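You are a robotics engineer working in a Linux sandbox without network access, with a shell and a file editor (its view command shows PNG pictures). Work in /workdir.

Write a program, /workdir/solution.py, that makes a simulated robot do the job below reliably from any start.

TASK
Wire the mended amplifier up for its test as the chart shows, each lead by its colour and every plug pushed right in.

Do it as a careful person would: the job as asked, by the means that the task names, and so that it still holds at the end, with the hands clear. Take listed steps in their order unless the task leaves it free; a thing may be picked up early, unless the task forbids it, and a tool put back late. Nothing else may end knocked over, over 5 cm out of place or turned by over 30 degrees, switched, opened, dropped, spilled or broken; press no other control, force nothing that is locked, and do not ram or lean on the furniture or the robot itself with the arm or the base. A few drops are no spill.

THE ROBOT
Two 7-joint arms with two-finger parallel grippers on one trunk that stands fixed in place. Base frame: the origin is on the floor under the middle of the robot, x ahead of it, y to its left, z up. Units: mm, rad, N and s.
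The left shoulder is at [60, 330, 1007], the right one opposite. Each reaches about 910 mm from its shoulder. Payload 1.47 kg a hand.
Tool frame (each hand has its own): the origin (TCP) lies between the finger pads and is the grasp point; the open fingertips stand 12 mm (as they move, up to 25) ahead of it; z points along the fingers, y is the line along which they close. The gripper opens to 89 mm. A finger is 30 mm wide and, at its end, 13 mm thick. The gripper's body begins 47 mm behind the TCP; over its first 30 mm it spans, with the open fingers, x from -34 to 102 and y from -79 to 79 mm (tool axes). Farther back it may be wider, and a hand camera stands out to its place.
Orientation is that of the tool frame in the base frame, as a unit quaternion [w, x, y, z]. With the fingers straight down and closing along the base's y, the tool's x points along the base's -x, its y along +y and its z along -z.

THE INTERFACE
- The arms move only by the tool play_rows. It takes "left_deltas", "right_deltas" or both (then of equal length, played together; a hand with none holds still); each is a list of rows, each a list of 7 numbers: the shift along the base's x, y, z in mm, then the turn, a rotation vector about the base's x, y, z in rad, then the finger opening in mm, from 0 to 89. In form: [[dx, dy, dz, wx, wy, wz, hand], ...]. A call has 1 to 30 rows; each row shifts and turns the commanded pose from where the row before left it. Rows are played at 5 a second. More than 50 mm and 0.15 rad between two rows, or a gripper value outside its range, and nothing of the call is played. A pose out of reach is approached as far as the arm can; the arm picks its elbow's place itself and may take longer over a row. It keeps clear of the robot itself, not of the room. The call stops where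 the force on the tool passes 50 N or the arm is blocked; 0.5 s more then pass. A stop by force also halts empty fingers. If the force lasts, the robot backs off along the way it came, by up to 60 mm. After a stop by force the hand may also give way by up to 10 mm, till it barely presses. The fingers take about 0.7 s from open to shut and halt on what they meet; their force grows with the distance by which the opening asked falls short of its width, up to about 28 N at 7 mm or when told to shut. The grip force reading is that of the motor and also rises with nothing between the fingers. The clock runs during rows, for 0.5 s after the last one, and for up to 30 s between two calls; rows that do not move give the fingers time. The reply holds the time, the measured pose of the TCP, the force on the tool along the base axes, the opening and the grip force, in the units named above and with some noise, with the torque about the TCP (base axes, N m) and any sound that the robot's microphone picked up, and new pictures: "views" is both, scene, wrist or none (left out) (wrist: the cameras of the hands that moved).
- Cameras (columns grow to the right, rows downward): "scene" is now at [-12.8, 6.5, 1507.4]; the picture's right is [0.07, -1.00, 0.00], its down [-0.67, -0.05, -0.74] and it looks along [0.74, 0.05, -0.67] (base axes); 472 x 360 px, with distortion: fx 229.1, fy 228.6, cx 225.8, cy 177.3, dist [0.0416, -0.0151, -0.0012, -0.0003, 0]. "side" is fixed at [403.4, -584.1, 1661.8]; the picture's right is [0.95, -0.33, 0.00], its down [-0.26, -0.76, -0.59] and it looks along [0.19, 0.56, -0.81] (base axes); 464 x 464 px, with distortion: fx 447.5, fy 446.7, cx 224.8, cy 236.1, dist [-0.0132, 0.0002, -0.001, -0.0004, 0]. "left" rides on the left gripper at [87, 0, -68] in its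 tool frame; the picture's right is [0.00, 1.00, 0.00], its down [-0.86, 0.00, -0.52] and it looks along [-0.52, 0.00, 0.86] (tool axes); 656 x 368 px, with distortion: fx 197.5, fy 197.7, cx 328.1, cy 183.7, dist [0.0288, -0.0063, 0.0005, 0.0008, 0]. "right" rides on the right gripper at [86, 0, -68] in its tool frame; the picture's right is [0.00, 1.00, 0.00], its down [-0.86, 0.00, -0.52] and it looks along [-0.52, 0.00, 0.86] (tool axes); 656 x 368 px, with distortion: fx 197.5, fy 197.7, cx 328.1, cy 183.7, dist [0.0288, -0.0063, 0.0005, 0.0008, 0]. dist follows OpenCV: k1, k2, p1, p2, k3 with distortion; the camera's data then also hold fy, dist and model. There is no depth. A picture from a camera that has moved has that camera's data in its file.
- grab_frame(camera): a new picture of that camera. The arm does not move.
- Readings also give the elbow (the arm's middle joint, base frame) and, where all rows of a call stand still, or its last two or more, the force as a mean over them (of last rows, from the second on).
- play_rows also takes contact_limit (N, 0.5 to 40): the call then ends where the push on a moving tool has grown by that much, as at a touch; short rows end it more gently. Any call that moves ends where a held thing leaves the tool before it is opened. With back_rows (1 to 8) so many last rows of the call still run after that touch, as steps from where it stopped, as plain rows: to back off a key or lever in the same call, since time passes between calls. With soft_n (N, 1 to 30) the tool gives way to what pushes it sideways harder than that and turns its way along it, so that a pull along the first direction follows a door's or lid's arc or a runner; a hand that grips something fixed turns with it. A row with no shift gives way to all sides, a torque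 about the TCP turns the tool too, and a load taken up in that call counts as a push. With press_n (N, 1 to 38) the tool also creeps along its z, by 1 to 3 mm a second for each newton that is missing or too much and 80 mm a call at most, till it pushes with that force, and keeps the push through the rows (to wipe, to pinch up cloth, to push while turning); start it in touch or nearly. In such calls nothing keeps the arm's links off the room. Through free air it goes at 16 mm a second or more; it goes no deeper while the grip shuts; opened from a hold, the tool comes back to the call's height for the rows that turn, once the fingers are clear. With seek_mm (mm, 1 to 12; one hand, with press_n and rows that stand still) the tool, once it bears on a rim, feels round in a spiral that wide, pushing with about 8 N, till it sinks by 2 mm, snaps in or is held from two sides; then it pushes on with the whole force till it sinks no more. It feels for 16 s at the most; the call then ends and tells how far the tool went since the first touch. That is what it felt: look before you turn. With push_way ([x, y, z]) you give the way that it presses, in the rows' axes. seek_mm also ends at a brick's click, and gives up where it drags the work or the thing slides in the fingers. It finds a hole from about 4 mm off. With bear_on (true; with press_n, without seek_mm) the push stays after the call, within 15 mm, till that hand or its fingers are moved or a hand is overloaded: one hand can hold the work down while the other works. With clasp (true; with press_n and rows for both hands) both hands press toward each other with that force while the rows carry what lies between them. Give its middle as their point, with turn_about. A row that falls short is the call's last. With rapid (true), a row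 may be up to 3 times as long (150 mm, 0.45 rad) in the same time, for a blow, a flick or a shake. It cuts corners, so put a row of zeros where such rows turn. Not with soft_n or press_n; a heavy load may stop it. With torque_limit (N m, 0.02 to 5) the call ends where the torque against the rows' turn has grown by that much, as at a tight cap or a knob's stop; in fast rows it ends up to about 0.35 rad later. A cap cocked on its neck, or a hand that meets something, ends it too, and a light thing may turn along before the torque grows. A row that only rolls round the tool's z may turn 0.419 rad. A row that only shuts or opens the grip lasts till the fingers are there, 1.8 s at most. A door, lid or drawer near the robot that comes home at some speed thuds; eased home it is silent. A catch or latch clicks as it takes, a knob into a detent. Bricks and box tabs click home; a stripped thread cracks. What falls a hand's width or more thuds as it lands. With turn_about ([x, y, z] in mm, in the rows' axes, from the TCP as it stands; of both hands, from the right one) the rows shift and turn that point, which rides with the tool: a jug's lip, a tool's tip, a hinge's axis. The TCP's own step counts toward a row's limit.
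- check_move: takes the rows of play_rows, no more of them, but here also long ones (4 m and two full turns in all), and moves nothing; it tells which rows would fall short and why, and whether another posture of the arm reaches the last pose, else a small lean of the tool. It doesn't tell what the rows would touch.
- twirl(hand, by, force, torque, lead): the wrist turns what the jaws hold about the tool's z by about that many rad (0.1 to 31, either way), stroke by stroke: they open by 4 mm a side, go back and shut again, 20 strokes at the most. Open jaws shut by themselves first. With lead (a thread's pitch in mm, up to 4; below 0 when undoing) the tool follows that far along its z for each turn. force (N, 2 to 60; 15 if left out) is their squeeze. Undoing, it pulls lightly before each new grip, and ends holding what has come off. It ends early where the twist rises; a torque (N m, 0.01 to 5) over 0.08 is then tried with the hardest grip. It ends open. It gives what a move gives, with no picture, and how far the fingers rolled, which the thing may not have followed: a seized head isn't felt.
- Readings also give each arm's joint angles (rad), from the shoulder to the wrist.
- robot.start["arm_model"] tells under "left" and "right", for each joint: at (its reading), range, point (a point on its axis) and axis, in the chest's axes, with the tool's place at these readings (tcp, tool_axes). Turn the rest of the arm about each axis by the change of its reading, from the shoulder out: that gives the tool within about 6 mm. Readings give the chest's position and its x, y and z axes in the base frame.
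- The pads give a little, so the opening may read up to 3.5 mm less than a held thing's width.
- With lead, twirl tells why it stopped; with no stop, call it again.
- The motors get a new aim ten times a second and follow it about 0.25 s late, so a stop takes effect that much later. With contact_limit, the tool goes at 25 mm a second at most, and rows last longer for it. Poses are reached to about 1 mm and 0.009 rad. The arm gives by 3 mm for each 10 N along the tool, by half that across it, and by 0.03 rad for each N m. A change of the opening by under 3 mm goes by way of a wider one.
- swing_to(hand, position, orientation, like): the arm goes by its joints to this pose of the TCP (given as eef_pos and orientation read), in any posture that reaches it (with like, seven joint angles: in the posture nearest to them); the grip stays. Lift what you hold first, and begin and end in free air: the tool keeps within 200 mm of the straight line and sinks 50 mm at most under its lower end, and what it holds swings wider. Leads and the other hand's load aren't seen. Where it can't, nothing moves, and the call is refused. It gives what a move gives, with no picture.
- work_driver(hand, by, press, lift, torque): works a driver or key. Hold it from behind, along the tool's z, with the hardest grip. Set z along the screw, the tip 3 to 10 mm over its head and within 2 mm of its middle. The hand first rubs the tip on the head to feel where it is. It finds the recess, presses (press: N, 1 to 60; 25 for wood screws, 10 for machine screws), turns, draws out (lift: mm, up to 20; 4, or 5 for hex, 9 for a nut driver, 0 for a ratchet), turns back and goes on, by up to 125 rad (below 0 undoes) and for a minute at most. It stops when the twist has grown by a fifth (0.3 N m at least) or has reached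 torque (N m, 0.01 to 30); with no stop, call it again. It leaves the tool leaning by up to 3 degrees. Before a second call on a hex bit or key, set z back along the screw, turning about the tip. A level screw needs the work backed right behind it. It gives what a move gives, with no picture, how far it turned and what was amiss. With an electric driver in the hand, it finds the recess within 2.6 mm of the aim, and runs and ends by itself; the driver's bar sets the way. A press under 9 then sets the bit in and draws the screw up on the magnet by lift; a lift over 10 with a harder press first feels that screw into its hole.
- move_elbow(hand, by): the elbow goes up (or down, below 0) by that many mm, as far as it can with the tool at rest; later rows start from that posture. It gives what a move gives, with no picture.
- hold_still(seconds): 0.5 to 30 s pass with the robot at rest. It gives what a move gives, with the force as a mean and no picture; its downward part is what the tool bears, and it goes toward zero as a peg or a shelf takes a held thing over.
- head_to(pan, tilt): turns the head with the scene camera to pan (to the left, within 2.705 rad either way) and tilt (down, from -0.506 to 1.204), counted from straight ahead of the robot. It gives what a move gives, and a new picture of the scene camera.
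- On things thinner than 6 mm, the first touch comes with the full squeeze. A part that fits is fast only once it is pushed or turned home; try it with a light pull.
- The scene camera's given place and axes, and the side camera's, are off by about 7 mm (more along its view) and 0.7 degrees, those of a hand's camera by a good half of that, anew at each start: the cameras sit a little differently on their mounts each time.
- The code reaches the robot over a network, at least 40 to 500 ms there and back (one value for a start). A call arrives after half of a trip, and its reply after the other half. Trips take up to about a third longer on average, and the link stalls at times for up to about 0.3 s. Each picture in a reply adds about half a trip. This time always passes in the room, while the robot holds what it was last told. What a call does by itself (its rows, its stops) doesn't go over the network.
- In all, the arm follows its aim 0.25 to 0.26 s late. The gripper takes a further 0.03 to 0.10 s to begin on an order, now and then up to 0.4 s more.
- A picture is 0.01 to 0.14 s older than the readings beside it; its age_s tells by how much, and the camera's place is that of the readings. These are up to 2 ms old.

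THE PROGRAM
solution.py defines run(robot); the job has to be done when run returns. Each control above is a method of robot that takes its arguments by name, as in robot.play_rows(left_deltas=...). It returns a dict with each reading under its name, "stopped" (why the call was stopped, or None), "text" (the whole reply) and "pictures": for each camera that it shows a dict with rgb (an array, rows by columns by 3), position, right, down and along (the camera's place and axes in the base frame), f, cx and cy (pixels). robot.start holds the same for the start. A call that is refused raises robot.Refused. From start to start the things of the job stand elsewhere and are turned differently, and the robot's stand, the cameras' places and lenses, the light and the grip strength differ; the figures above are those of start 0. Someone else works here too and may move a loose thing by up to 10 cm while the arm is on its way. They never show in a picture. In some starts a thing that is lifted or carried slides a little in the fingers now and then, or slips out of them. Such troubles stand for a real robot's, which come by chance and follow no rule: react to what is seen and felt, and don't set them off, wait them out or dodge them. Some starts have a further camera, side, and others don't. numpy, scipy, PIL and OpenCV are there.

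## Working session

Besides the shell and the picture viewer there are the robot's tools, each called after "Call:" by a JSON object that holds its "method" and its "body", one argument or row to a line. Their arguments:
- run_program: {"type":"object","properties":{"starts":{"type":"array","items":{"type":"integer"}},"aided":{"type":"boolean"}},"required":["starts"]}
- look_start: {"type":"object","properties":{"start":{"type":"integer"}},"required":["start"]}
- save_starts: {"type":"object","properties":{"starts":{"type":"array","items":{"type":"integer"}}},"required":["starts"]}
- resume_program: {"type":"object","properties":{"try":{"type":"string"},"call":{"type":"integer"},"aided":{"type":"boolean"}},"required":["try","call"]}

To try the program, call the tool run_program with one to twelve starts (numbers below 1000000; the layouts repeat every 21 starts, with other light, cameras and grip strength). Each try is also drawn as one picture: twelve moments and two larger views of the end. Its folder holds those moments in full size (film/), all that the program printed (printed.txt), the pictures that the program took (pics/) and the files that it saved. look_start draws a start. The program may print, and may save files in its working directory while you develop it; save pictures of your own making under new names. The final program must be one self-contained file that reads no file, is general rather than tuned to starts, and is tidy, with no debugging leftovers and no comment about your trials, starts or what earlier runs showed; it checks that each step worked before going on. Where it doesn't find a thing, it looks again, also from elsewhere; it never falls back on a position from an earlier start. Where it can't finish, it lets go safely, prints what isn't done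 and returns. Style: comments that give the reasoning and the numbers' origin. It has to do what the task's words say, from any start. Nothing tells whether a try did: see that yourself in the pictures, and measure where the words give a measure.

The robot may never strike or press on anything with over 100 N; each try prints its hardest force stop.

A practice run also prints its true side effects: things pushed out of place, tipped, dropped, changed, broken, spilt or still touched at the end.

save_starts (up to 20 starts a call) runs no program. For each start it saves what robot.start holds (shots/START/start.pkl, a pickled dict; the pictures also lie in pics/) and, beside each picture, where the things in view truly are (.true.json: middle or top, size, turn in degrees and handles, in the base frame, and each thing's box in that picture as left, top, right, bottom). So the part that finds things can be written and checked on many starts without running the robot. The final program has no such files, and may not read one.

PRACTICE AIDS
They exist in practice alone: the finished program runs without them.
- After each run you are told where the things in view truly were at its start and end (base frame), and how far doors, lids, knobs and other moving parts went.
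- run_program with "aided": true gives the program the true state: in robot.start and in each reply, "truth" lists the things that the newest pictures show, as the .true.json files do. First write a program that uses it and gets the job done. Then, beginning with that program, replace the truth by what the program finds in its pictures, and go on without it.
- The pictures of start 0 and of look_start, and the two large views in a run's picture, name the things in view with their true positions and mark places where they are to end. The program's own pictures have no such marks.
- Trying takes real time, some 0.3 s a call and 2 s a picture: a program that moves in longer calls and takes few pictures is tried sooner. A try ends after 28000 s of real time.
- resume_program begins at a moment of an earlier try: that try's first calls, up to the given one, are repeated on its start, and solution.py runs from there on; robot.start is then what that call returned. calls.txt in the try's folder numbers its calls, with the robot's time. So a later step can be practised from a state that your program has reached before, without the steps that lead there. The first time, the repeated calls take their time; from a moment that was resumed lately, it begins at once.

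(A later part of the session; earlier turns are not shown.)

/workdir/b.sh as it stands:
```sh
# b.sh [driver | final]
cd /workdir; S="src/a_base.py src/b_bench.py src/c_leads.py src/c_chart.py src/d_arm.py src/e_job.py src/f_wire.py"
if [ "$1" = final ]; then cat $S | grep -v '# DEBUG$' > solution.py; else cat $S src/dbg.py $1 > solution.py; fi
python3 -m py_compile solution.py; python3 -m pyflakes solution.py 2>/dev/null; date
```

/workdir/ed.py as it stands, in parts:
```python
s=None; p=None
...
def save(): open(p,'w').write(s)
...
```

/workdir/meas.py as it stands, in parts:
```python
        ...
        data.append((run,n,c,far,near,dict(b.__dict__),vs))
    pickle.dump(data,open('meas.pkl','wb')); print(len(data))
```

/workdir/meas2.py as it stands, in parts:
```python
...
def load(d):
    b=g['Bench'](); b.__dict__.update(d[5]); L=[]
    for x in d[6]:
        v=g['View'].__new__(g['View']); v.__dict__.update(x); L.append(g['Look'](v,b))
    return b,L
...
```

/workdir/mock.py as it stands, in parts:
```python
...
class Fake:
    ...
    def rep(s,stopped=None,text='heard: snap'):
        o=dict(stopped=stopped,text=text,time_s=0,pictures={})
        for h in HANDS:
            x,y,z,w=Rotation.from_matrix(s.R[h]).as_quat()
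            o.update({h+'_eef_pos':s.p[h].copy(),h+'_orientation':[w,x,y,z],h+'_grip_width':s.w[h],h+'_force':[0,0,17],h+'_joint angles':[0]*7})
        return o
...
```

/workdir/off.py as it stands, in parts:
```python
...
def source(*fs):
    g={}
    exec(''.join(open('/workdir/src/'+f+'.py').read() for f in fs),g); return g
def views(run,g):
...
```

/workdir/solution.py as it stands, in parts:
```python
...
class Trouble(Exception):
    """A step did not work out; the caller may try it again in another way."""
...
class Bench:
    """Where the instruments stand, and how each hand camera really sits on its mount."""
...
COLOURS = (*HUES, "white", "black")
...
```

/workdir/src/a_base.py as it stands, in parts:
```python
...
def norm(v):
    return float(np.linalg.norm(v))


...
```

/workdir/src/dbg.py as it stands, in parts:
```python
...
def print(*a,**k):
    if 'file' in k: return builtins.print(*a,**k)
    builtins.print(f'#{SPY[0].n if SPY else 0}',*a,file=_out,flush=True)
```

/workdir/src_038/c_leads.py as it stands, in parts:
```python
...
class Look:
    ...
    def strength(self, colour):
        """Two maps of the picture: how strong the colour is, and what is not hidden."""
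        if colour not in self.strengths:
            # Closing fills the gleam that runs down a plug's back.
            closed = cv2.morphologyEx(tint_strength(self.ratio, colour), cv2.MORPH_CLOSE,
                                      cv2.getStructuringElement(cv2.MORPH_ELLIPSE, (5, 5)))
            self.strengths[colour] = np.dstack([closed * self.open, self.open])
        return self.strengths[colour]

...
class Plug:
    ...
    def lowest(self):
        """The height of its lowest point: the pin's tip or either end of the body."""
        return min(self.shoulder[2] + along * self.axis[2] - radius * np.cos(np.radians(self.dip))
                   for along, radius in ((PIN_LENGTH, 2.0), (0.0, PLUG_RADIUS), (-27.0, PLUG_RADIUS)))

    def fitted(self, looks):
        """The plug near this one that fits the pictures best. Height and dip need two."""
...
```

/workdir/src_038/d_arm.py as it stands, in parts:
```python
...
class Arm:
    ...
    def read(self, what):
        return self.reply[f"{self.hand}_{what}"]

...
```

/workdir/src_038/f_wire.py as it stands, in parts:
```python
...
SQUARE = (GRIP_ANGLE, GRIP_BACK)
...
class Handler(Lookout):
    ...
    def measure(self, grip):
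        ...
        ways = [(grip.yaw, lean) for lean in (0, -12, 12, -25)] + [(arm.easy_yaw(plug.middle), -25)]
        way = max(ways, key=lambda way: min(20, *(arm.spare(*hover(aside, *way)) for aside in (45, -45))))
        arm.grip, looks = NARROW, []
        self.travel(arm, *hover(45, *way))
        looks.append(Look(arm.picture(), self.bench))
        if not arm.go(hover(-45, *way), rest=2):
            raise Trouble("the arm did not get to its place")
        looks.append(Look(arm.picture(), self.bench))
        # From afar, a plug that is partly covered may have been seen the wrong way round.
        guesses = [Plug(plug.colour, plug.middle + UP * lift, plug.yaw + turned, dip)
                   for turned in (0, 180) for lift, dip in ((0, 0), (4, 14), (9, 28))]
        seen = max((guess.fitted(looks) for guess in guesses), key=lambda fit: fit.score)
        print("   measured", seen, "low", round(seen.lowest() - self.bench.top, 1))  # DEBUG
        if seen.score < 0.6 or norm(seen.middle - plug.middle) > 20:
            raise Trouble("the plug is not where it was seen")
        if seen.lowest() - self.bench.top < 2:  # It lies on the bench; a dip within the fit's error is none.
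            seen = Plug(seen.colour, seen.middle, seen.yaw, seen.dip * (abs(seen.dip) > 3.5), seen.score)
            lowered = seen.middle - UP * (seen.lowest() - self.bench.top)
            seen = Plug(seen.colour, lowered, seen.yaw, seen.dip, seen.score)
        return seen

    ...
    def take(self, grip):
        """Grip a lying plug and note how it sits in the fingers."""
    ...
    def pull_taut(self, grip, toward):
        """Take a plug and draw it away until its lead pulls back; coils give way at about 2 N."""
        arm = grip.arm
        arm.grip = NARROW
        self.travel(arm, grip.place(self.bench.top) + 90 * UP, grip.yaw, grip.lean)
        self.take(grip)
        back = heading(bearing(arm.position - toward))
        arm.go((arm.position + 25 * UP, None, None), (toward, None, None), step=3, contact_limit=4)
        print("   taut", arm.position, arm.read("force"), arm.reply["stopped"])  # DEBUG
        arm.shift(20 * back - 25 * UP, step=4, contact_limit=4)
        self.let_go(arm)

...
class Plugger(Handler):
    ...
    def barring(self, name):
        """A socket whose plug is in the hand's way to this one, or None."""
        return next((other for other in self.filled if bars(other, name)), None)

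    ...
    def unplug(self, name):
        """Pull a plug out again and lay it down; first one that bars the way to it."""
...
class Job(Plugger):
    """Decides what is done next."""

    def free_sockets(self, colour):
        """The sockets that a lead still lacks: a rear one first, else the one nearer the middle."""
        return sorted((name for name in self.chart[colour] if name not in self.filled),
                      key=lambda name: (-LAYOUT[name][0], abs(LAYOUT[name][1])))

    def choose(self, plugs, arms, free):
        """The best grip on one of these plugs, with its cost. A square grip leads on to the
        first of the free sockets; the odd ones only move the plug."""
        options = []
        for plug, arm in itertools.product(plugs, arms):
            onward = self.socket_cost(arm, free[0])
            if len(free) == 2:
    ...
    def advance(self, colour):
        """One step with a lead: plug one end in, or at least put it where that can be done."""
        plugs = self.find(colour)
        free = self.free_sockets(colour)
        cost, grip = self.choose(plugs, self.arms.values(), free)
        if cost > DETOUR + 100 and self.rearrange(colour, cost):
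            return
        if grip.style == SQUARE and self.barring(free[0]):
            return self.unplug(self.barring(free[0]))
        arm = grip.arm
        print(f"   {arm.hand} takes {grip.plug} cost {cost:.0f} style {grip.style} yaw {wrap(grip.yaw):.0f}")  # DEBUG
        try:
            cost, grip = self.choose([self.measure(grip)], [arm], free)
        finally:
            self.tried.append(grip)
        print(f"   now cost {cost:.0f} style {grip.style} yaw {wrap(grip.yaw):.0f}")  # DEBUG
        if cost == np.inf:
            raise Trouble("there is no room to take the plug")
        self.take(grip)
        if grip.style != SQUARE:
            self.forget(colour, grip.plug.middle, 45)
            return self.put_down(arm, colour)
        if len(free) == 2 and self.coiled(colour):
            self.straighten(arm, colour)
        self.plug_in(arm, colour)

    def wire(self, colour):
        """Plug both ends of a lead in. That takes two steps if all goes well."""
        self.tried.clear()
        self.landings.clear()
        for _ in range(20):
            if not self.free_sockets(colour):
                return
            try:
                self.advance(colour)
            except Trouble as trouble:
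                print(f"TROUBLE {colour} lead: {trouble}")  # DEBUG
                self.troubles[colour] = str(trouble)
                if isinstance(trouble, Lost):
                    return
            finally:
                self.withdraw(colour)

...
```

View /workdir/v/a.png

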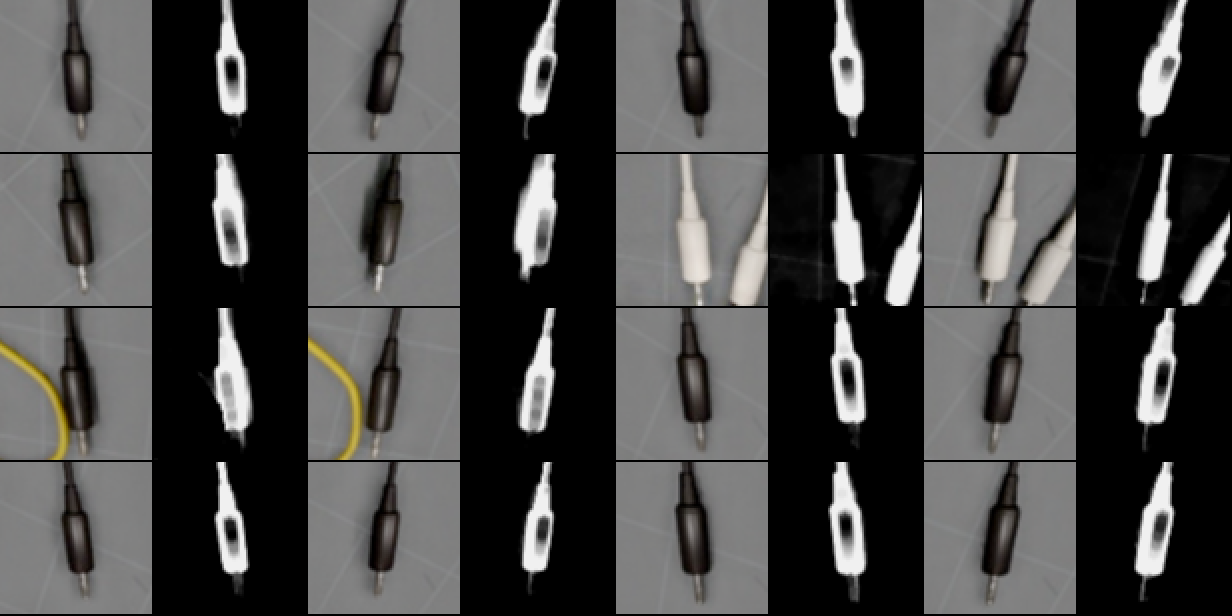

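```bash
cd /workdir; cat > meas3.py <<'E'
from off import *
from multiprocessing import Pool
data=[d for d in pickle.load(open('meas.pkl','rb')) if d[2]=='black']
data=sorted(data,key=lambda d:d[4][-1]); data=data[:24]+data[24::5]
def one(size):
    cv2.setNumThreads(1)
    g={}; exec(''.join(open('/workdir/src/'+f+'.py').read() for f in ('a_base','b_bench','c_leads')).replace('MORPH_ELLIPSE, (5, 5)',f'MORPH_ELLIPSE, ({size},{size})'),g)
    R=[]
    for d in data:
        b=g['Bench'](); b.__dict__.update(d[5]); L=[]
        for x in d[6]:
            v=g['View'].__new__(g['View']); v.__dict__.update(x); L.append(g['Look'](v,b))
        f=[g['Plug'](d[2],np.array(d[3][:3]),d[3][3]+t,0).fitted(L) for t in (0,180)]
        R.append((f[0].score,f[1].score,f[0].lowest()-b.top,f[0].dip,np.linalg.norm((f[0].middle-d[3][:3])[:2])))
    R=np.array(R); return f"{size} score {np.percentile(R[:,0],[0,10,50])} margin {np.percentile(R[:,0]-R[:,1],[0,10,50])} low {R[:,2].mean():.2f} {R[:,2].std():.2f} dip {R[:,3].mean():.1f} {R[:,3].std():.1f} off {R[:,4].mean():.2f}"
with Pool(2) as p:
    for r in p.imap(one,(5,7,9,11)): print(r)
E
OMP_NUM_THREADS=1 OPENBLAS_NUM_THREADS=1 timeout 400 python3 meas3.py
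```

```text
5 score [0.57 0.66 0.77] margin [-0.05  0.04  0.12] low -0.26 0.89 dip 1.4 2.2 off 0.55
7 score [0.62 0.75 0.86] margin [-0.02  0.05  0.14] low -0.50 0.95 dip 2.2 2.9 off 0.73
9 score [0.63 0.75 0.88] margin [-0.02  0.05  0.15] low -0.49 1.00 dip 1.9 2.7 off 0.76
11 score [0.62 0.75 0.88] margin [-0.02  0.04  0.15] low -0.58 0.98 dip 2.1 2.9 off 0.78
```

```bash
cd /workdir; python3 - <<'E'
import glob,re
for f in sorted(glob.glob('runs/02[29]*/notes.txt')+glob.glob('runs/03[67]*/notes.txt')):
    L=open(f).read().split('\n')
    for i,l in enumerate(L):
        m=re.match(r'#\d+ (\w+) look',l)
        if m: c=m.group(1)
        m=re.search(r'takes \(.* y([-\d]+) d.* s([\d.]+)\)',l)
        if m: far=[float(x) for x in m.groups()]
        m=re.search(r'measured \(.* y([-\d]+) d.* s([\d.]+)\)',l)
        if m:
            near=[float(x) for x in m.groups()]
            if abs((near[0]-far[0]+180)%360-180)>60: print(f[5:-10],l.split()[0],c,far,near,[' '.join(x.split()[1:5]) for x in L[i+1:i+9] if re.search('TROUBLE|DONE|gauge|put down',x)][:2])
E
```

```text
029_start63 #239 black [122.0, 0.83] [-58.0, 0.64] ['TROUBLE black lead: the', 'put down 22 [-102.5']
```

```bash
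cd /workdir; python3 - <<'E'
import glob,re,collections
D=collections.defaultdict(list)
for f in sorted(glob.glob('runs/029*/notes.txt')+glob.glob('runs/03[67]*/notes.txt')):
    L=open(f).read().split('\n')
    for i,l in enumerate(L):
        m=re.match(r'#\d+ (\w+) look',l)
        if m: c=m.group(1)
        m=re.search(r'measured \(.* y([-\d]+) d([-\d]+) s([\d.]+)\) low ([-\d.]+)',l)
        if m and abs(int(m.group(2)))>=4:
            nxt=next((x for x in L[i+1:i+14] if re.search('push:|TROUBLE|put down',x)),'')
            D[c].append((int(m.group(2)),float(m.group(4)),float(m.group(3)),'ok' if 'snap True' in nxt else ' '.join(nxt.split()[1:5])))
for c in D: print(c,D[c])
E
```

```text
red [(11, 1.1, 0.97, 'ok'), (16, 0.5, 0.97, 'ok'), (16, -0.1, 0.97, 'ok'), (16, 0.5, 0.95, 'ok'), (30, -1.9, 0.96, 'ok'), (4, 1.5, 0.92, 'ok'), (18, -1.1, 0.9, 'push: snap False proud'), (7, 1.3, 0.89, 'put down 8 [-120.1'), (5, 1.4, 0.95, 'ok'), (8, 0.7, 0.97, 'ok'), (15, 0.6, 0.96, 'ok'), (17, -1.2, 0.93, 'ok'), (14, 0.9, 0.96, 'ok'), (15, 0.9, 0.94, 'ok'), (17, -0.7, 0.96, 'ok'), (13, 0.5, 0.89, 'ok'), (4, 0.3, 0.95, 'ok'), (16, -0.5, 0.96, 'ok'), (17, -1.7, 0.96, 'ok'), (18, -0.8, 0.93, 'ok'), (19, -1.7, 0.96, 'ok'), (17, 0.2, 0.92, 'ok'), (-4, 0.2, 0.92, 'ok'), (16, 0.8, 0.95, 'ok')]
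black [(6, -0.8, 0.82, 'ok'), (4, -0.0, 0.8, 'push: snap False proud'), (-4, -1.1, 0.85, 'ok'), (22, -3.9, 0.81, 'put down 10 [-118.7'), (16, -0.7, 0.82, 'push: snap False proud'), (19, -2.8, 0.83, 'ok'), (17, -1.1, 0.86, 'ok'), (4, -0.2, 0.74, 'ok'), (15, -0.5, 0.82, 'ok'), (15, -0.3, 0.82, 'ok'), (17, -0.8, 0.86, 'ok'), (18, -1.8, 0.79, 'ok'), (17, -0.7, 0.85, 'ok'), (4, -0.6, 0.76, 'ok'), (21, -4.0, 0.85, 'ok')]
yellow [(-11, 0.2, 0.97, 'put down 19 [-110.1'), (-4, -1.5, 0.87, 'TROUBLE yellow lead: the'), (20, -3.3, 0.89, 'ok'), (16, -0.9, 0.97, 'ok'), (15, 0.1, 0.96, 'ok'), (-5, -0.0, 0.86, 'ok'), (-5, -0.1, 0.85, 'push: snap False proud'), (6, 0.7, 0.96, 'ok')]
green [(18, -1.5, 0.94, 'ok'), (14, 0.5, 0.97, 'ok'), (17, -0.8, 0.97, 'ok'), (12, 1.0, 0.97, 'ok'), (17, -0.8, 0.97, 'ok'), (13, -0.0, 0.97, 'ok'), (17, -1.1, 0.97, 'ok'), (14, 0.1, 0.97, 'ok'), (14, -0.1, 0.98, 'ok'), (19, -0.8, 0.97, 'ok'), (14, 0.1, 0.97, 'ok'), (14, 0.2, 0.97, 'ok'), (13, 0.3, 0.97, 'push: snap False proud'), (12, 0.0, 0.97, 'ok'), (14, -0.1, 0.97, 'ok'), (13, 0.7, 0.97, 'ok'), (13, 0.2, 0.97, 'ok'), (12, 0.7, 0.96, 'ok'), (10, -0.6, 0.97, 'ok'), (17, -1.8, 0.96, 'push: snap False proud'), (16, -1.6, 0.97, 'ok')]
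blue [(16, -0.7, 0.97, 'ok'), (10, 0.5, 0.96, 'ok'), (16, -1.4, 0.97, 'ok'), (10, 0.8, 0.95, 'ok'), (17, -0.3, 0.97, 'ok'), (12, 1.2, 0.96, 'ok'), (-4, 0.7, 0.93, 'push: snap False proud'), (12, 0.3, 0.96, 'ok'), (16, 0.9, 0.97, 'ok'), (17, -1.0, 0.97, 'ok'), (15, 0.3, 0.97, 'ok'), (17, -1.7, 0.96, 'ok'), (16, 0.2, 0.97, 'ok'), (18, 0.3, 0.97, 'ok'), (17, -0.5, 0.97, 'ok'), (18, -0.7, 0.96, 'ok'), (13, -0.3, 0.97, 'ok'), (17, -0.7, 0.97, 'ok'), (16, -0.7, 0.97, 'ok'), (15, -0.3, 0.97, 'ok'), (15, -0.6, 0.97, 'ok'), (10, 1.2, 0.96, 'ok'), (17, -0.8, 0.97, 'ok'), (10, 0.3, 0.96, 'ok'), (17, -0.6, 0.97, 'ok'), (16, -0.6, 0.97, 'ok'), (16, -0.2, 0.97, 'ok'), (16, 0.6, 0.97, 'ok'), (17, 0.4, 0.97, 'ok'), (16, -0.3, 0.97, 'ok'), (12, 0.8, 0.97, 'ok')]
purple [(15, 1.1, 0.93, 'ok'), (14, 0.2, 0.97, 'ok'), (15, 1.1, 0.95, 'ok'), (15, 1.2, 0.95, 'ok'), (12, 1.7, 0.91, 'push: snap False proud'), (8, 0.6, 0.93, 'ok'), (15, 1.1, 0.95, 'ok'), (15, -0.1, 0.97, 'ok'), (15, 0.7, 0.97, 'ok'), (15, 0.5, 0.95, 'ok'), (15, 0.3, 0.97, 'ok'), (16, 1.0, 0.93, 'ok'), (15, 0.5, 0.96, 'ok'), (11, 0.2, 0.94, 'ok'), (13, 1.4, 0.94, 'ok'), (16, 0.5, 0.96, 'ok'), (12, 0.6, 0.95, 'ok'), (19, -1.9, 0.91, 'ok'), (11, 2.0, 0.96, 'ok'), (16, 0.6, 0.97, 'ok'), (15, 1.3, 0.95, 'ok'), (15, 1.0, 0.94, 'ok'), (9, 1.8, 0.94, 'put down 7 [-119.1')]
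white [(13, 1.2, 0.94, 'ok'), (-6, 1.3, 0.86, 'ok'), (12, 2.7, 0.95, 'ok'), (16, 2.3, 0.94, 'ok'), (14, -1.0, 0.89, 'push: snap False proud'), (-4, 1.7, 0.93, 'ok'), (4, 2.7, 0.91, 'ok'), (10, 2.6, 0.94, 'ok'), (13, 1.5, 0.94, 'ok'), (13, 1.7, 0.93, 'ok'), (-4, 1.9, 0.83, 'ok'), (-4, 0.9, 0.91, 'ok')]
```

```bash
cd /workdir; python3 - <<'E'
import ed
ed.load('f_wire.py')
ed.rep('''        seen = max((guess.fitted(looks) for guess in guesses), key=lambda fit: fit.score)
''','''        seen = max((guess.fitted(looks) for guess in guesses),
                   key=lambda fit: fit.score + 0.08 * (fit.axis @ plug.axis > 0))
''')
ed.rep('''        # From afar, a plug that is partly covered may have been seen the wrong way round.
''','''        # From afar, a plug that is partly covered may have been seen the wrong way round.
        # A near tie goes the way that was seen first.
''')
ed.rep('''        if seen.score < 0.6 or norm(seen.middle - plug.middle) > 20:
''','''        least = 0.45 if plug.colour == "black" else 0.6  # Its gleam and its shadow cost a black plug up to 0.35.
        if seen.score < least or norm(seen.middle - plug.middle) > 20:
''')
ed.rep('''        if grip.style == SQUARE and self.barring(free[0]):
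            return self.unplug(self.barring(free[0]))
        arm = grip.arm
''','''        arm = grip.arm
''')
ed.rep('''            raise Trouble("there is no room to take the plug")
        self.take(grip)
''','''            raise Trouble("there is no room to take the plug")
        if grip.style == SQUARE and self.barring(free[0]):  # Work is undone only for a plug that can be had.
            self.tried.pop()
            return self.unplug(self.barring(free[0]))
        self.take(grip)
''')
ed.rep('''        """Plug both ends of a lead in. That takes two steps if all goes well."""
''','''        """Plug both ends of a lead in. That takes two steps if all goes well. A lead is given up
        after 30 in all, as more handling would only put the others at risk."""
''')
ed.rep('''        for _ in range(20):
            if not self.free_sockets(colour):
                return
''','''        for _ in range(min(20, 30 - self.steps[colour])):
            if not self.free_sockets(colour):
                return
            self.steps[colour] += 1
''')
ed.rep('''    """Decides what is done next."""
''','''    """Decides what is done next."""

    def __init__(self, robot):
        super().__init__(robot)
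        self.steps = dict.fromkeys(COLOURS, 0)
''')
ed.save()
E
bash b.sh final; awk 'length>120' solution.py; bash b.sh; cat mock.py | head -70; python3 - <<'E'
import glob,re,collections
import numpy as np
D=collections.defaultdict(list)
for f in sorted(glob.glob('/workdir/runs/029*/notes.txt')+glob.glob('/workdir/runs/03[67]*/notes.txt')):
    for l in open(f):
        m=re.match(r'#\d+ (\w+) look',l)
        if m: c=m.group(1)
        m=re.search(r'takes \(.* s([\d.]+)\)',l)
        if m and c in('black','white'): D[c].append(float(m.group(1)))
for c in D: print(c,sorted(D[c])[:8],np.median(D[c]))
E
```

```text
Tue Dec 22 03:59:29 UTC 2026
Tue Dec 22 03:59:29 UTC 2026
# smoke test of the job's logic with a teleporting robot
import sys,pickle,numpy as np,random,os,time
os.makedirs('/tmp/mock',exist_ok=True); src=open('/workdir/solution.py').read(); os.chdir('/tmp/mock')
g={}; exec(src,g); globals().update({k:v for k,v in g.items() if not k.startswith('__') and k!='print'})
random.seed(int(sys.argv[1]) if len(sys.argv)>1 else 0); P=float(sys.argv[2]) if len(sys.argv)>2 else 0.0
class Fake:
    class Refused(Exception): pass
    def __init__(s):
        s.p={'left':vec(413,208,1031),'right':vec(413,-208,1031)}; s.R={h:tool_axes(0,0) for h in HANDS}; s.w={h:89 for h in HANDS}; s.start=s.rep(); s.n=0
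    def rep(s,stopped=None,text='heard: snap'):
        o=dict(stopped=stopped,text=text,time_s=0,pictures={})
        for h in HANDS:
            x,y,z,w=Rotation.from_matrix(s.R[h]).as_quat()
            o.update({h+'_eef_pos':s.p[h].copy(),h+'_orientation':[w,x,y,z],h+'_grip_width':s.w[h],h+'_force':[0,0,17],h+'_joint angles':[0]*7})
        return o
    def play_rows(s,left_deltas=None,right_deltas=None,**k):
        h='left' if left_deltas else 'right'; rows=left_deltas or right_deltas; assert 1<=len(rows)<=30; s.n+=1
        for r in rows:
            assert norm(r[:3])<=50 and norm(r[3:6])<=0.15,r
            s.p[h]=s.p[h]+r[:3]; s.R[h]=turn(r[3:6])@s.R[h]
            if r[6]>0 or s.w[h]>12: s.w[h]=max(r[6],11.5) if random.random()>P else max(r[6],0.0)
            if k.get('contact_limit')==3 and abs(abs(r[2])-1.25)<0.06 and s.p[h][2]<s.stop+0.01: return s.rep('contact')
        return s.rep()
    def swing_to(s,hand,position,orientation,like):
        w,x,y,z=orientation; s.p[hand]=np.array(position); s.R[hand]=Rotation.from_quat([x,y,z,w]).as_matrix(); return s.rep()
    def move_elbow(s,**k): return s.rep()
fake=Fake(); fake.stop=-1
J=g['Job']
def survey(self):
    self.bench.origin=vec(670,9,742); self.chart=g['KNOWN'] if 'KNOWN' in g else None
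    for c,(x,y,a) in dict(red=(-73,9,86),blue=(-127,216,-68),yellow=(-134,-155,78),black=(-44,-387,-158),green=(10,366,176),white=(17,465,145),purple=(90,-300,173)).items():
        self.last_seen[c]=self.bench.place((x,y,5.5)); YAW[c]=a
YAW={}
def find(self,c):
    p=Plug(c,vec(*self.last_seen[c][:2],747.5),YAW[c],score=0.95); t=np.arange(40,200,2.0)[:,None]
    self.litter[c]=np.concatenate([p.middle-t*p.axis+a*heading(p.yaw+90)-3.5*UP for a in (-1,1)])
    return [p] if random.random()>P else []
def measure(self,grip):
    self.travel(self.use(grip.arm.hand),grip.plug.middle+120*UP,grip.yaw,0); grip.arm.grip=22
    if random.random()<P: raise Trouble('moved')
    return grip.plug
def gauge(self,arm,name): arm.go(self.over(name,-12,0,0))
def push(self,arm,name): arm.go(self.over(name,0,0,-15+3*(random.random()<P)))
J.survey,J.find,J.measure,J.gauge,J.push=survey,find,measure,gauge,push
J.look_at=lambda self,place,hand=None:type('L',(),{'view':None,'plugs':staticmethod(lambda c,l:[Plug(c,vec(*place[:2],747.5),-90 if hand=='right' else 90,score=0.9)])})
g['find_socket']=lambda *a,**k: (1 if random.random()<P/5 else None)
t=time.time(); g['run'](fake); print('calls',fake.n,'time',round(time.time()-t))
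os.system("grep -cE 'TROUBLE' notes.txt; grep -c unplug notes.txt; grep -c 'put down' notes.txt; grep -A12 CRASH notes.txt; tail -4 notes.txt")
black [0.78, 0.81, 0.81, 0.83, 0.84, 0.84, 0.85, 0.86] 0.92
white [0.81, 0.84, 0.85, 0.91, 0.91, 0.92, 0.92, 0.92] 0.96
```

```bash
cd /workdir; for a in "1 0" "2 0.15" "3 0.3"; do python3 mock.py $a 2>&1 | tail -7 | cut -c1-150; done; grep -n "^def run" -A40 src/f_wire.py | cut -c1-150
```

```text
0
3
#351    DONE speaker +
#353 check: bare [] popped False doubted 0
#353 All seven leads are plugged in as the chart shows.
#353 real time 4
calls 323 time 4
0
6
#790 TROUBLE meter A: the fingers did not close on a plug in the socket
#792 Not done: the blue lead is not in amplifier SPK+ (the fingers did not close on a plug in the socket).
#792 Not done: the blue lead is not in meter A (the fingers did not close on a plug in the socket).
#792 real time 7
calls 713 time 7
6
45
#1990 Not done: the purple lead is not in amplifier SPK- (moved).
#1990 Not done: the purple lead is not in speaker - (moved).
#1990 Not done: the black lead is not in supply 0 V (the fingers did not close on a plug in the socket).
#1990 real time 37
calls 1800 time 37
764:def run(robot):
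765-    robot = Spy(robot)  # DEBUG
766-    job = Job(robot)
767-    try:
768-        job.survey()
769-        robot.keep(job)  # DEBUG
770-        for _ in range(4):  # A lead that holds out may be easier to take once the others are out of the way.
771-            for colour in job.order():
772-                job.wire(colour)
773-            if job.check():
774-                break
775-    except Trouble as trouble:
776-        print(f"Stopped: {trouble}.")
777-    except Exception:  # DEBUG
778-        import traceback; print('CRASH', traceback.format_exc())  # DEBUG
779-    for hand in list(job.busy):
780-        job.park(job.arms[hand])
781-    if not job.chart:
782-        print("Not done: no lead is plugged in.")
783-        return
784-    for colour, name in job.missing():
785-        print(f"Not done: the {colour} lead is not in {name} ({job.troubles.get(colour, 'it was not got to')}).")
786-    if not job.missing():
787-        print("All seven leads are plugged in as the chart shows.")
788-    robot.save()  # DEBUG
```

```bash
cd /workdir; cat > src/t_resurvey.py <<'E'

# exercise the survey's second and third round at some starts
_review, _run, _refuse = Bench.review, run, [0]
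def _picky(self):
    ok = _review(self); _refuse[0] -= 1
    print('review', ok, self.origin, [len(f) for f in self.sightings.values()], 'refused' if _refuse[0] >= 0 else '')
    return ok and _refuse[0] < 0
Bench.review = _picky
def run(robot):
    _refuse[0] = (0, 1, 0, 2)[int(round(robot.start['left_eef_pos'][2] * 10)) % 4]
    _run(robot)
E
bash b.sh src/t_resurvey.py; tail -3 solution.py
```

```text
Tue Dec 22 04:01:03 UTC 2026
def run(robot):
    _refuse[0] = (0, 1, 0, 2)[int(round(robot.start['left_eef_pos'][2] * 10)) % 4]
    _run(robot)
```

Call:
{"method": "run_program", "body": {
  "starts": [88,98,99,100,101,103,104,105,123,218]
}}

```text
start 88: the program ran to its end; ended at 1281 s after 550 calls; force stops 0; side effects: none; picture: runs/039_start88/film.png
truly, at the start (base frame, mm): red test lead middle [530.0, 76.0, 745.0]; red plug middle [583.0, 173.0, 748.0], turned 165.0 degrees; red plug middle [533.0, 187.0, 748.0], turned 165.0 degrees; black test lead middle [747.0, -345.0, 745.0]; black plug middle [658.0, -280.0, 748.0], turned -113.0 degrees; black plug middle [638.0, -328.0, 748.0], turned -113.0 degrees; yellow test lead middle [550.0, 3.0, 745.0]; yellow plug middle [581.0, 109.0, 748.0], turned 177.0 degrees; yellow plug middle [529.0, 112.0, 748.0], turned 177.0 degrees; green test lead middle [805.0, 443.0, 745.0]; green plug middle [695.0, 456.0, 748.0], turned -83.0 degrees; green plug middle [701.0, 405.0, 748.0], turned -83.0 degrees; blue test lead middle [559.0, 396.0, 745.0]; blue plug middle [529.0, 290.0, 748.0], turned -3.0 degrees; blue plug middle [581.0, 288.0, 748.0], turned -3.0 degrees; white test lead middle [777.0, 640.0, 745.0]
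truly, at the end (base frame, mm): red test lead middle [712.0, 198.0, 829.0]; red plug middle [670.0, 245.0, 804.0], turned 87.0 degrees; red plug middle [715.0, 155.0, 790.0], turned -90.0 degrees; black test lead middle [682.0, 138.0, 826.0]; black plug middle [715.0, 125.0, 790.0], turned -90.0 degrees; black plug middle [670.0, 214.0, 804.0], turned -86.0 degrees; yellow test lead middle [683.0, 235.0, 842.0]; yellow plug middle [670.0, 155.0, 790.0], turned -89.0 degrees; yellow plug middle [670.0, 345.0, 796.0], turned -74.0 degrees; green test lead middle [683.0, 199.0, 830.0]; green plug middle [670.0, 125.0, 790.0], turned -91.0 degrees; green plug middle [670.0, 315.0, 796.0], turned -156.0 degrees; blue test lead middle [706.0, 64.0, 810.0]; blue plug middle [670.0, 15.0, 786.0], turned 91.0 degrees; blue plug middle [715.0, 65.0, 790.0], turned -90.0 degrees; white test lead middle [707.0, -70.0, 828.0]

start 98: the program ran to its end; ended at 1126 s after 518 calls; force stops 0; side effects: none; picture: runs/039_start98/film.png
truly, at the start (base frame, mm): red test lead middle [606.0, -38.0, 745.0]; red plug middle [585.0, 73.0, 748.0], turned -150.0 degrees; red plug middle [540.0, 47.0, 748.0], turned -150.0 degrees; black test lead middle [676.0, -364.0, 745.0]; black plug middle [565.0, -337.0, 748.0], turned -74.0 degrees; black plug middle [580.0, -387.0, 748.0], turned -74.0 degrees; yellow test lead middle [542.0, -258.0, 745.0]; yellow plug middle [593.0, -161.0, 748.0], turned 166.0 degrees; yellow plug middle [543.0, -148.0, 748.0], turned 166.0 degrees; green test lead middle [803.0, 367.0, 745.0]; green plug middle [693.0, 382.0, 748.0], turned -84.0 degrees; green plug middle [698.0, 331.0, 748.0], turned -84.0 degrees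; blue test lead middle [546.0, 290.0, 745.0]; blue plug middle [550.0, 179.0, 748.0], turned 16.0 degrees; blue plug middle [600.0, 193.0, 748.0], turned 16.0 degrees; white test lead middle [734.0, 488.0, 745.0]
truly, at the end (base frame, mm): red test lead middle [691.0, 67.0, 816.0]; red plug middle [670.0, 145.0, 804.0], turned -131.0 degrees; red plug middle [715.0, 55.0, 790.0], turned -91.0 degrees; black test lead middle [691.0, 54.0, 816.0]; black plug middle [670.0, 115.0, 804.0], turned 134.0 degrees; black plug middle [715.0, 25.0, 790.0], turned -90.0 degrees; yellow test lead middle [710.0, 146.0, 822.0]; yellow plug middle [670.0, 245.0, 796.0], turned 136.0 degrees; yellow plug middle [670.0, 55.0, 790.0], turned -89.0 degrees; green test lead middle [705.0, 122.0, 826.0]; green plug middle [670.0, 25.0, 790.0], turned -88.0 degrees; green plug middle [670.0, 215.0, 796.0], turned -61.0 degrees; blue test lead middle [712.0, -15.0, 834.0]; blue plug middle [715.0, -35.0, 790.0], turned -89.0 degrees; blue plug middle [670.0, -85.0, 786.0], turned 63.0 degrees; white test lead middle [708.0, -140.0, 845.0]

start 99: the program ran to its end; ended at 1189 s after 555 calls; force stops 0; side effects: none; picture: runs/039_start99/film.png
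truly, at the start (base frame, mm): red test lead middle [536.0, 32.0, 745.0]; red plug middle [592.0, 127.0, 748.0], turned 163.0 degrees; red plug middle [542.0, 142.0, 748.0], turned 163.0 degrees; black test lead middle [669.0, -385.0, 745.0]; black plug middle [564.0, -352.0, 748.0], turned -94.0 degrees; black plug middle [560.0, -404.0, 748.0], turned -94.0 degrees; yellow test lead middle [606.0, -204.0, 745.0]; yellow plug middle [606.0, -94.0, 748.0], turned -166.0 degrees; yellow plug middle [556.0, -106.0, 748.0], turned -166.0 degrees; green test lead middle [768.0, 379.0, 745.0]; green plug middle [666.0, 423.0, 748.0], turned -99.0 degrees; green plug middle [657.0, 372.0, 748.0], turned -100.0 degrees; blue test lead middle [567.0, 336.0, 745.0]; blue plug middle [530.0, 230.0, 748.0], turned 1.0 degrees; blue plug middle [582.0, 231.0, 748.0], turned 1.0 degrees; white test lead middle [661.0, 409.0, 745.0]
truly, at the end (base frame, mm): red test lead middle [699.0, 128.0, 815.0]; red plug middle [670.0, 195.0, 804.0], turned -135.0 degrees; red plug middle [715.0, 105.0, 790.0], turned -89.0 degrees; black test lead middle [714.0, 127.0, 822.0]; black plug middle [670.0, 165.0, 804.0], turned 93.0 degrees; black plug middle [715.0, 75.0, 790.0], turned -90.0 degrees; yellow test lead middle [687.0, 185.0, 826.0]; yellow plug middle [670.0, 295.0, 796.0], turned 91.0 degrees; yellow plug middle [670.0, 105.0, 790.0], turned -87.0 degrees; green test lead middle [709.0, 165.0, 830.0]; green plug middle [670.0, 75.0, 790.0], turned -87.0 degrees; green plug middle [670.0, 265.0, 796.0], turned 65.0 degrees; blue test lead middle [695.0, 3.0, 806.0]; blue plug middle [715.0, 15.0, 790.0], turned -90.0 degrees; blue plug middle [670.0, -35.0, 787.0],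 turned -93.0 degrees; white test lead middle [716.0, -119.0, 821.0]

start 100: the program ran to its end; ended at 988 s after 434 calls; force stops 0; side effects: none; picture: runs/039_start100/film.png
truly, at the start (base frame, mm): red test lead middle [577.0, -25.0, 745.0]; red plug middle [603.0, 82.0, 748.0], turned 180.0 degrees; red plug middle [551.0, 82.0, 748.0], turned 180.0 degrees; black test lead middle [693.0, -357.0, 745.0]; black plug middle [581.0, -350.0, 748.0], turned -58.0 degrees; black plug middle [608.0, -394.0, 748.0], turned -58.0 degrees; yellow test lead middle [600.0, -235.0, 745.0]; yellow plug middle [606.0, -125.0, 748.0], turned -169.0 degrees; yellow plug middle [554.0, -134.0, 748.0], turned -169.0 degrees; green test lead middle [818.0, 350.0, 745.0]; green plug middle [712.0, 383.0, 748.0], turned -94.0 degrees; green plug middle [709.0, 331.0, 748.0], turned -94.0 degrees; blue test lead middle [537.0, 325.0, 745.0]; blue plug middle [561.0, 217.0, 748.0], turned 26.0 degrees; blue plug middle [608.0, 240.0, 748.0], turned 26.0 degrees; white test lead middle [677.0, 476.0, 745.0]
truly, at the end (base frame, mm): red test lead middle [722.0, 78.0, 828.0]; red plug middle [670.0, 145.0, 804.0], turned 89.0 degrees; red plug middle [715.0, 55.0, 790.0], turned -90.0 degrees; black test lead middle [709.0, 72.0, 828.0]; black plug middle [670.0, 115.0, 804.0], turned 90.0 degrees; black plug middle [715.0, 25.0, 790.0], turned -90.0 degrees; yellow test lead middle [712.0, 140.0, 824.0]; yellow plug middle [670.0, 245.0, 796.0], turned 134.0 degrees; yellow plug middle [670.0, 55.0, 790.0], turned -91.0 degrees; green test lead middle [713.0, 122.0, 822.0]; green plug middle [670.0, 25.0, 790.0], turned -87.0 degrees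; green plug middle [670.0, 215.0, 796.0], turned 64.0 degrees; blue test lead middle [725.0, -27.0, 830.0]; blue plug middle [715.0, -35.0, 790.0], turned -90.0 degrees; blue plug middle [670.0, -85.0, 786.0], turned 9.0 degrees; white test lead middle [717.0, -145.0, 817.0]

start 101: the program ran to its end; ended at 1586 s after 614 calls; force stops 0; side effects: none; picture: runs/039_start101/film.png
truly, at the start (base frame, mm): red test lead middle [575.0, -118.0, 745.0]; red plug middle [593.0, -20.0, 748.0], turned -178.0 degrees; red plug middle [541.0, -22.0, 748.0], turned -178.0 degrees; black test lead middle [707.0, -446.0, 745.0]; black plug middle [609.0, -394.0, 748.0], turned -105.0 degrees; black plug middle [596.0, -444.0, 748.0], turned -105.0 degrees; yellow test lead middle [509.0, -258.0, 743.0]; yellow plug middle [585.0, -178.0, 748.0], turned 150.0 degrees; yellow plug middle [539.0, -152.0, 748.0], turned 151.0 degrees; green test lead middle [768.0, 334.0, 745.0]; green plug middle [661.0, 359.0, 748.0], turned -90.0 degrees; green plug middle [661.0, 307.0, 748.0], turned -90.0 degrees; blue test lead middle [612.0, 245.0, 745.0]; blue plug middle [567.0, 145.0, 748.0], turned -13.0 degrees; blue plug middle [618.0, 133.0, 748.0], turned -13.0 degrees; white test lead middle [790.0, 507.0, 745.0]
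truly, at the end (base frame, mm): red test lead middle [682.0, 78.0, 824.0]; red plug middle [670.0, 145.0, 804.0], turned -86.0 degrees; red plug middle [715.0, 55.0, 790.0], turned -90.0 degrees; black test lead middle [684.0, 32.0, 817.0]; black plug middle [715.0, 25.0, 790.0], turned -102.0 degrees; black plug middle [670.0, 115.0, 804.0], turned -98.0 degrees; yellow test lead middle [651.0, 140.0, 818.0]; yellow plug middle [670.0, 245.0, 796.0], turned 134.0 degrees; yellow plug middle [670.0, 55.0, 790.0], turned -89.0 degrees; green test lead middle [682.0, 98.0, 825.0]; green plug middle [670.0, 24.0, 790.0], turned -90.0 degrees; green plug middle [670.0, 215.0, 796.0], turned -132.0 degrees; blue test lead middle [722.0, -23.0, 820.0]; blue plug middle [715.0, -35.0, 790.0], turned -89.0 degrees; blue plug middle [670.0, -85.0, 786.0], turned -39.0 degrees; white test lead middle [717.0, -158.0, 835.0]

start 103: the program ran to its end; ended at 1101 s after 520 calls; force stops 0; side effects: none; picture: runs/039_start103/film.png
truly, at the start (base frame, mm): red test lead middle [578.0, -57.0, 745.0]; red plug middle [593.0, 46.0, 748.0], turned -147.0 degrees; red plug middle [550.0, 18.0, 748.0], turned -147.0 degrees; black test lead middle [720.0, -520.0, 745.0]; black plug middle [649.0, -435.0, 748.0], turned -126.0 degrees; black plug middle [618.0, -477.0, 748.0], turned -126.0 degrees; yellow test lead middle [561.0, -220.0, 745.0]; yellow plug middle [599.0, -116.0, 748.0], turned 174.0 degrees; yellow plug middle [547.0, -111.0, 748.0], turned 174.0 degrees; green test lead middle [857.0, 369.0, 745.0]; green plug middle [746.0, 374.0, 748.0], turned -79.0 degrees; green plug middle [756.0, 323.0, 748.0], turned -79.0 degrees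; blue test lead middle [584.0, 323.0, 745.0]; blue plug middle [534.0, 225.0, 748.0], turned -13.0 degrees; blue plug middle [584.0, 213.0, 748.0], turned -13.0 degrees; white test lead middle [675.0, 466.0, 745.0]
truly, at the end (base frame, mm): red test lead middle [726.0, 92.0, 816.0]; red plug middle [670.0, 145.0, 804.0], turned -130.0 degrees; red plug middle [715.0, 55.0, 790.0], turned -90.0 degrees; black test lead middle [703.0, 37.0, 820.0]; black plug middle [715.0, 25.0, 790.0], turned -90.0 degrees; black plug middle [670.0, 115.0, 804.0], turned -92.0 degrees; yellow test lead middle [707.0, 139.0, 824.0]; yellow plug middle [670.0, 245.0, 796.0], turned 137.0 degrees; yellow plug middle [670.0, 55.0, 790.0], turned -89.0 degrees; green test lead middle [714.0, 123.0, 824.0]; green plug middle [670.0, 25.0, 790.0], turned -89.0 degrees; green plug middle [670.0, 215.0, 796.0], turned 179.0 degrees; blue test lead middle [717.0, -53.0, 813.0]; blue plug middle [715.0, -35.0, 790.0], turned -89.0 degrees; blue plug middle [670.0, -85.0, 786.0], turned -43.0 degrees; white test lead middle [720.0, -150.0, 820.0]

start 104: the program ran to its end; ended at 1326 s after 594 calls; force stops 0; side effects: none; picture: runs/039_start104/film.png
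truly, at the start (base frame, mm): red test lead middle [501.0, -32.0, 742.0]; red plug middle [579.0, 45.0, 748.0], turned 148.0 degrees; red plug middle [535.0, 73.0, 748.0], turned 148.0 degrees; black test lead middle [743.0, -391.0, 745.0]; black plug middle [639.0, -431.0, 748.0], turned -58.0 degrees; black plug middle [670.0, -472.0, 748.0], turned -58.0 degrees; yellow test lead middle [583.0, -284.0, 745.0]; yellow plug middle [619.0, -179.0, 748.0], turned 177.0 degrees; yellow plug middle [567.0, -176.0, 748.0], turned 177.0 degrees; green test lead middle [848.0, 300.0, 745.0]; green plug middle [767.0, 358.0, 748.0], turned -111.0 degrees; green plug middle [749.0, 310.0, 748.0], turned -111.0 degrees; blue test lead middle [539.0, 313.0, 745.0]; blue plug middle [543.0, 202.0, 748.0], turned 16.0 degrees; blue plug middle [593.0, 217.0, 748.0], turned 16.0 degrees; white test lead middle [759.0, 348.0, 745.0]
truly, at the end (base frame, mm): red test lead middle [711.0, 66.0, 828.0]; red plug middle [715.0, 55.0, 790.0], turned -90.0 degrees; red plug middle [670.0, 145.0, 804.0], turned 130.0 degrees; black test lead middle [678.0, 50.0, 809.0]; black plug middle [670.0, 115.0, 804.0], turned 92.0 degrees; black plug middle [715.0, 25.0, 790.0], turned -89.0 degrees; yellow test lead middle [712.0, 140.0, 821.0]; yellow plug middle [670.0, 245.0, 796.0], turned 137.0 degrees; yellow plug middle [670.0, 55.0, 790.0], turned -91.0 degrees; green test lead middle [698.0, 106.0, 829.0]; green plug middle [670.0, 25.0, 790.0], turned -90.0 degrees; green plug middle [670.0, 215.0, 796.0], turned -87.0 degrees; blue test lead middle [715.0, -32.0, 814.0]; blue plug middle [715.0, -35.0, 790.0], turned -90.0 degrees; blue plug middle [670.0, -85.0, 786.0],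 turned 129.0 degrees; white test lead middle [715.0, -155.0, 838.0]

start 105: the program ran to its end; ended at 1122 s after 519 calls; force stops 0; side effects: none; picture: runs/039_start105/film.png
truly, at the start (base frame, mm): red test lead middle [598.0, -33.0, 745.0]; red plug middle [608.0, 77.0, 748.0], turned -172.0 degrees; red plug middle [557.0, 70.0, 748.0], turned -172.0 degrees; black test lead middle [790.0, -398.0, 745.0]; black plug middle [681.0, -382.0, 748.0], turned -85.0 degrees; black plug middle [685.0, -434.0, 748.0], turned -85.0 degrees; yellow test lead middle [552.0, -221.0, 745.0]; yellow plug middle [599.0, -121.0, 748.0], turned 168.0 degrees; yellow plug middle [548.0, -110.0, 748.0], turned 168.0 degrees; green test lead middle [759.0, 319.0, 745.0]; green plug middle [659.0, 366.0, 748.0], turned -102.0 degrees; green plug middle [648.0, 315.0, 748.0], turned -102.0 degrees; blue test lead middle [602.0, 289.0, 745.0]; blue plug middle [539.0, 201.0, 748.0], turned -26.0 degrees; blue plug middle [586.0, 178.0, 748.0], turned -26.0 degrees; white test lead middle [646.0, 458.0, 745.0]
truly, at the end (base frame, mm): red test lead middle [690.0, 76.0, 812.0]; red plug middle [670.0, 145.0, 804.0], turned -138.0 degrees; red plug middle [715.0, 55.0, 790.0], turned -89.0 degrees; black test lead middle [700.0, 57.0, 828.0]; black plug middle [715.0, 25.0, 790.0], turned -90.0 degrees; black plug middle [670.0, 115.0, 804.0], turned -88.0 degrees; yellow test lead middle [706.0, 127.0, 829.0]; yellow plug middle [670.0, 245.0, 796.0], turned 93.0 degrees; yellow plug middle [670.0, 55.0, 790.0], turned -89.0 degrees; green test lead middle [716.0, 116.0, 829.0]; green plug middle [670.0, 25.0, 790.0], turned -89.0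 degrees; green plug middle [670.0, 215.0, 796.0], turned 133.0 degrees; blue test lead middle [745.0, -54.0, 817.0]; blue plug middle [715.0, -35.0, 790.0], turned -90.0 degrees; blue plug middle [670.0, -85.0, 786.0], turned -29.0 degrees; white test lead middle [704.0, -166.0, 829.0]

start 123: the program ran to its end; ended at 1065 s after 493 calls; force stops 0; side effects: none; picture: runs/039_start123/film.png
truly, at the start (base frame, mm): red test lead middle [546.0, -47.0, 745.0]; red plug middle [594.0, 52.0, 748.0], turned 167.0 degrees; red plug middle [544.0, 63.0, 748.0], turned 167.0 degrees; black test lead middle [652.0, -355.0, 745.0]; black plug middle [544.0, -319.0, 748.0], turned -81.0 degrees; black plug middle [552.0, -370.0, 748.0], turned -81.0 degrees; yellow test lead middle [556.0, -299.0, 745.0]; yellow plug middle [611.0, -203.0, 748.0], turned 164.0 degrees; yellow plug middle [561.0, -188.0, 748.0], turned 164.0 degrees; green test lead middle [774.0, 375.0, 745.0]; green plug middle [664.0, 375.0, 748.0], turned -77.0 degrees; green plug middle [676.0, 324.0, 748.0], turned -77.0 degrees; blue test lead middle [623.0, 286.0, 745.0]; blue plug middle [565.0, 193.0, 748.0], turned -20.0 degrees; blue plug middle [614.0, 175.0, 748.0], turned -20.0 degrees; white test lead middle [702.0, 483.0, 745.0]
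truly, at the end (base frame, mm): red test lead middle [710.0, 70.0, 826.0]; red plug middle [670.0, 145.0, 804.0], turned 145.0 degrees; red plug middle [715.0, 55.0, 790.0], turned -90.0 degrees; black test lead middle [710.0, 69.0, 826.0]; black plug middle [670.0, 115.0, 804.0], turned 93.0 degrees; black plug middle [715.0, 25.0, 790.0], turned -90.0 degrees; yellow test lead middle [708.0, 135.0, 838.0]; yellow plug middle [670.0, 245.0, 796.0], turned 113.0 degrees; yellow plug middle [670.0, 55.0, 790.0], turned -88.0 degrees; green test lead middle [705.0, 116.0, 837.0]; green plug middle [670.0, 25.0, 790.0], turned -89.0 degrees; green plug middle [670.0, 215.0, 796.0], turned -42.0 degrees; blue test lead middle [719.0, -20.0, 837.0]; blue plug middle [715.0, -35.0, 790.0], turned -90.0 degrees; blue plug middle [670.0, -85.0, 786.0], turned 112.0 degrees; white test lead middle [701.0, -168.0, 827.0]

start 218: the program ran to its end; ended at 1237 s after 539 calls; force stops 0; side effects: none; picture: runs/039_start218/film.png
truly, at the start (base frame, mm): red test lead middle [587.0, -76.0, 751.0]; red plug middle [617.0, -26.0, 748.0], turned 176.0 degrees; red plug middle [565.0, -23.0, 748.0], turned 176.0 degrees; black test lead middle [714.0, -439.0, 745.0]; black plug middle [609.0, -403.0, 748.0], turned -96.0 degrees; black plug middle [604.0, -454.0, 748.0], turned -96.0 degrees; yellow test lead middle [577.0, -209.0, 745.0]; yellow plug middle [610.0, -104.0, 748.0], turned 176.0 degrees; yellow plug middle [558.0, -100.0, 748.0], turned 176.0 degrees; green test lead middle [819.0, 404.0, 745.0]; green plug middle [712.0, 375.0, 748.0], turned -61.0 degrees; green plug middle [737.0, 329.0, 748.0], turned -61.0 degrees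; blue test lead middle [588.0, 330.0, 745.0]; blue plug middle [542.0, 229.0, 748.0], turned -11.0 degrees; blue plug middle [593.0, 220.0, 748.0], turned -11.0 degrees; white test lead middle [753.0, 534.0, 745.0]
truly, at the end (base frame, mm): red test lead middle [700.0, 132.0, 823.0]; red plug middle [670.0, 145.0, 804.0], turned -69.0 degrees; red plug middle [715.0, 55.0, 790.0], turned -90.0 degrees; black test lead middle [693.0, 71.0, 815.0]; black plug middle [670.0, 115.0, 804.0], turned 114.0 degrees; black plug middle [715.0, 25.0, 790.0], turned -91.0 degrees; yellow test lead middle [706.0, 142.0, 820.0]; yellow plug middle [670.0, 245.0, 796.0], turned 110.0 degrees; yellow plug middle [670.0, 55.0, 790.0], turned -89.0 degrees; green test lead middle [711.0, 116.0, 833.0]; green plug middle [670.0, 25.0, 790.0], turned -90.0 degrees; green plug middle [670.0, 215.0, 796.0], turned 61.0 degrees; blue test lead middle [707.0, -21.0, 814.0]; blue plug middle [715.0, -35.0, 790.0], turned -90.0 degrees; blue plug middle [670.0, -85.0, 786.0], turned 119.0 degrees; white test lead middle [650.0, -162.0, 804.0]
```

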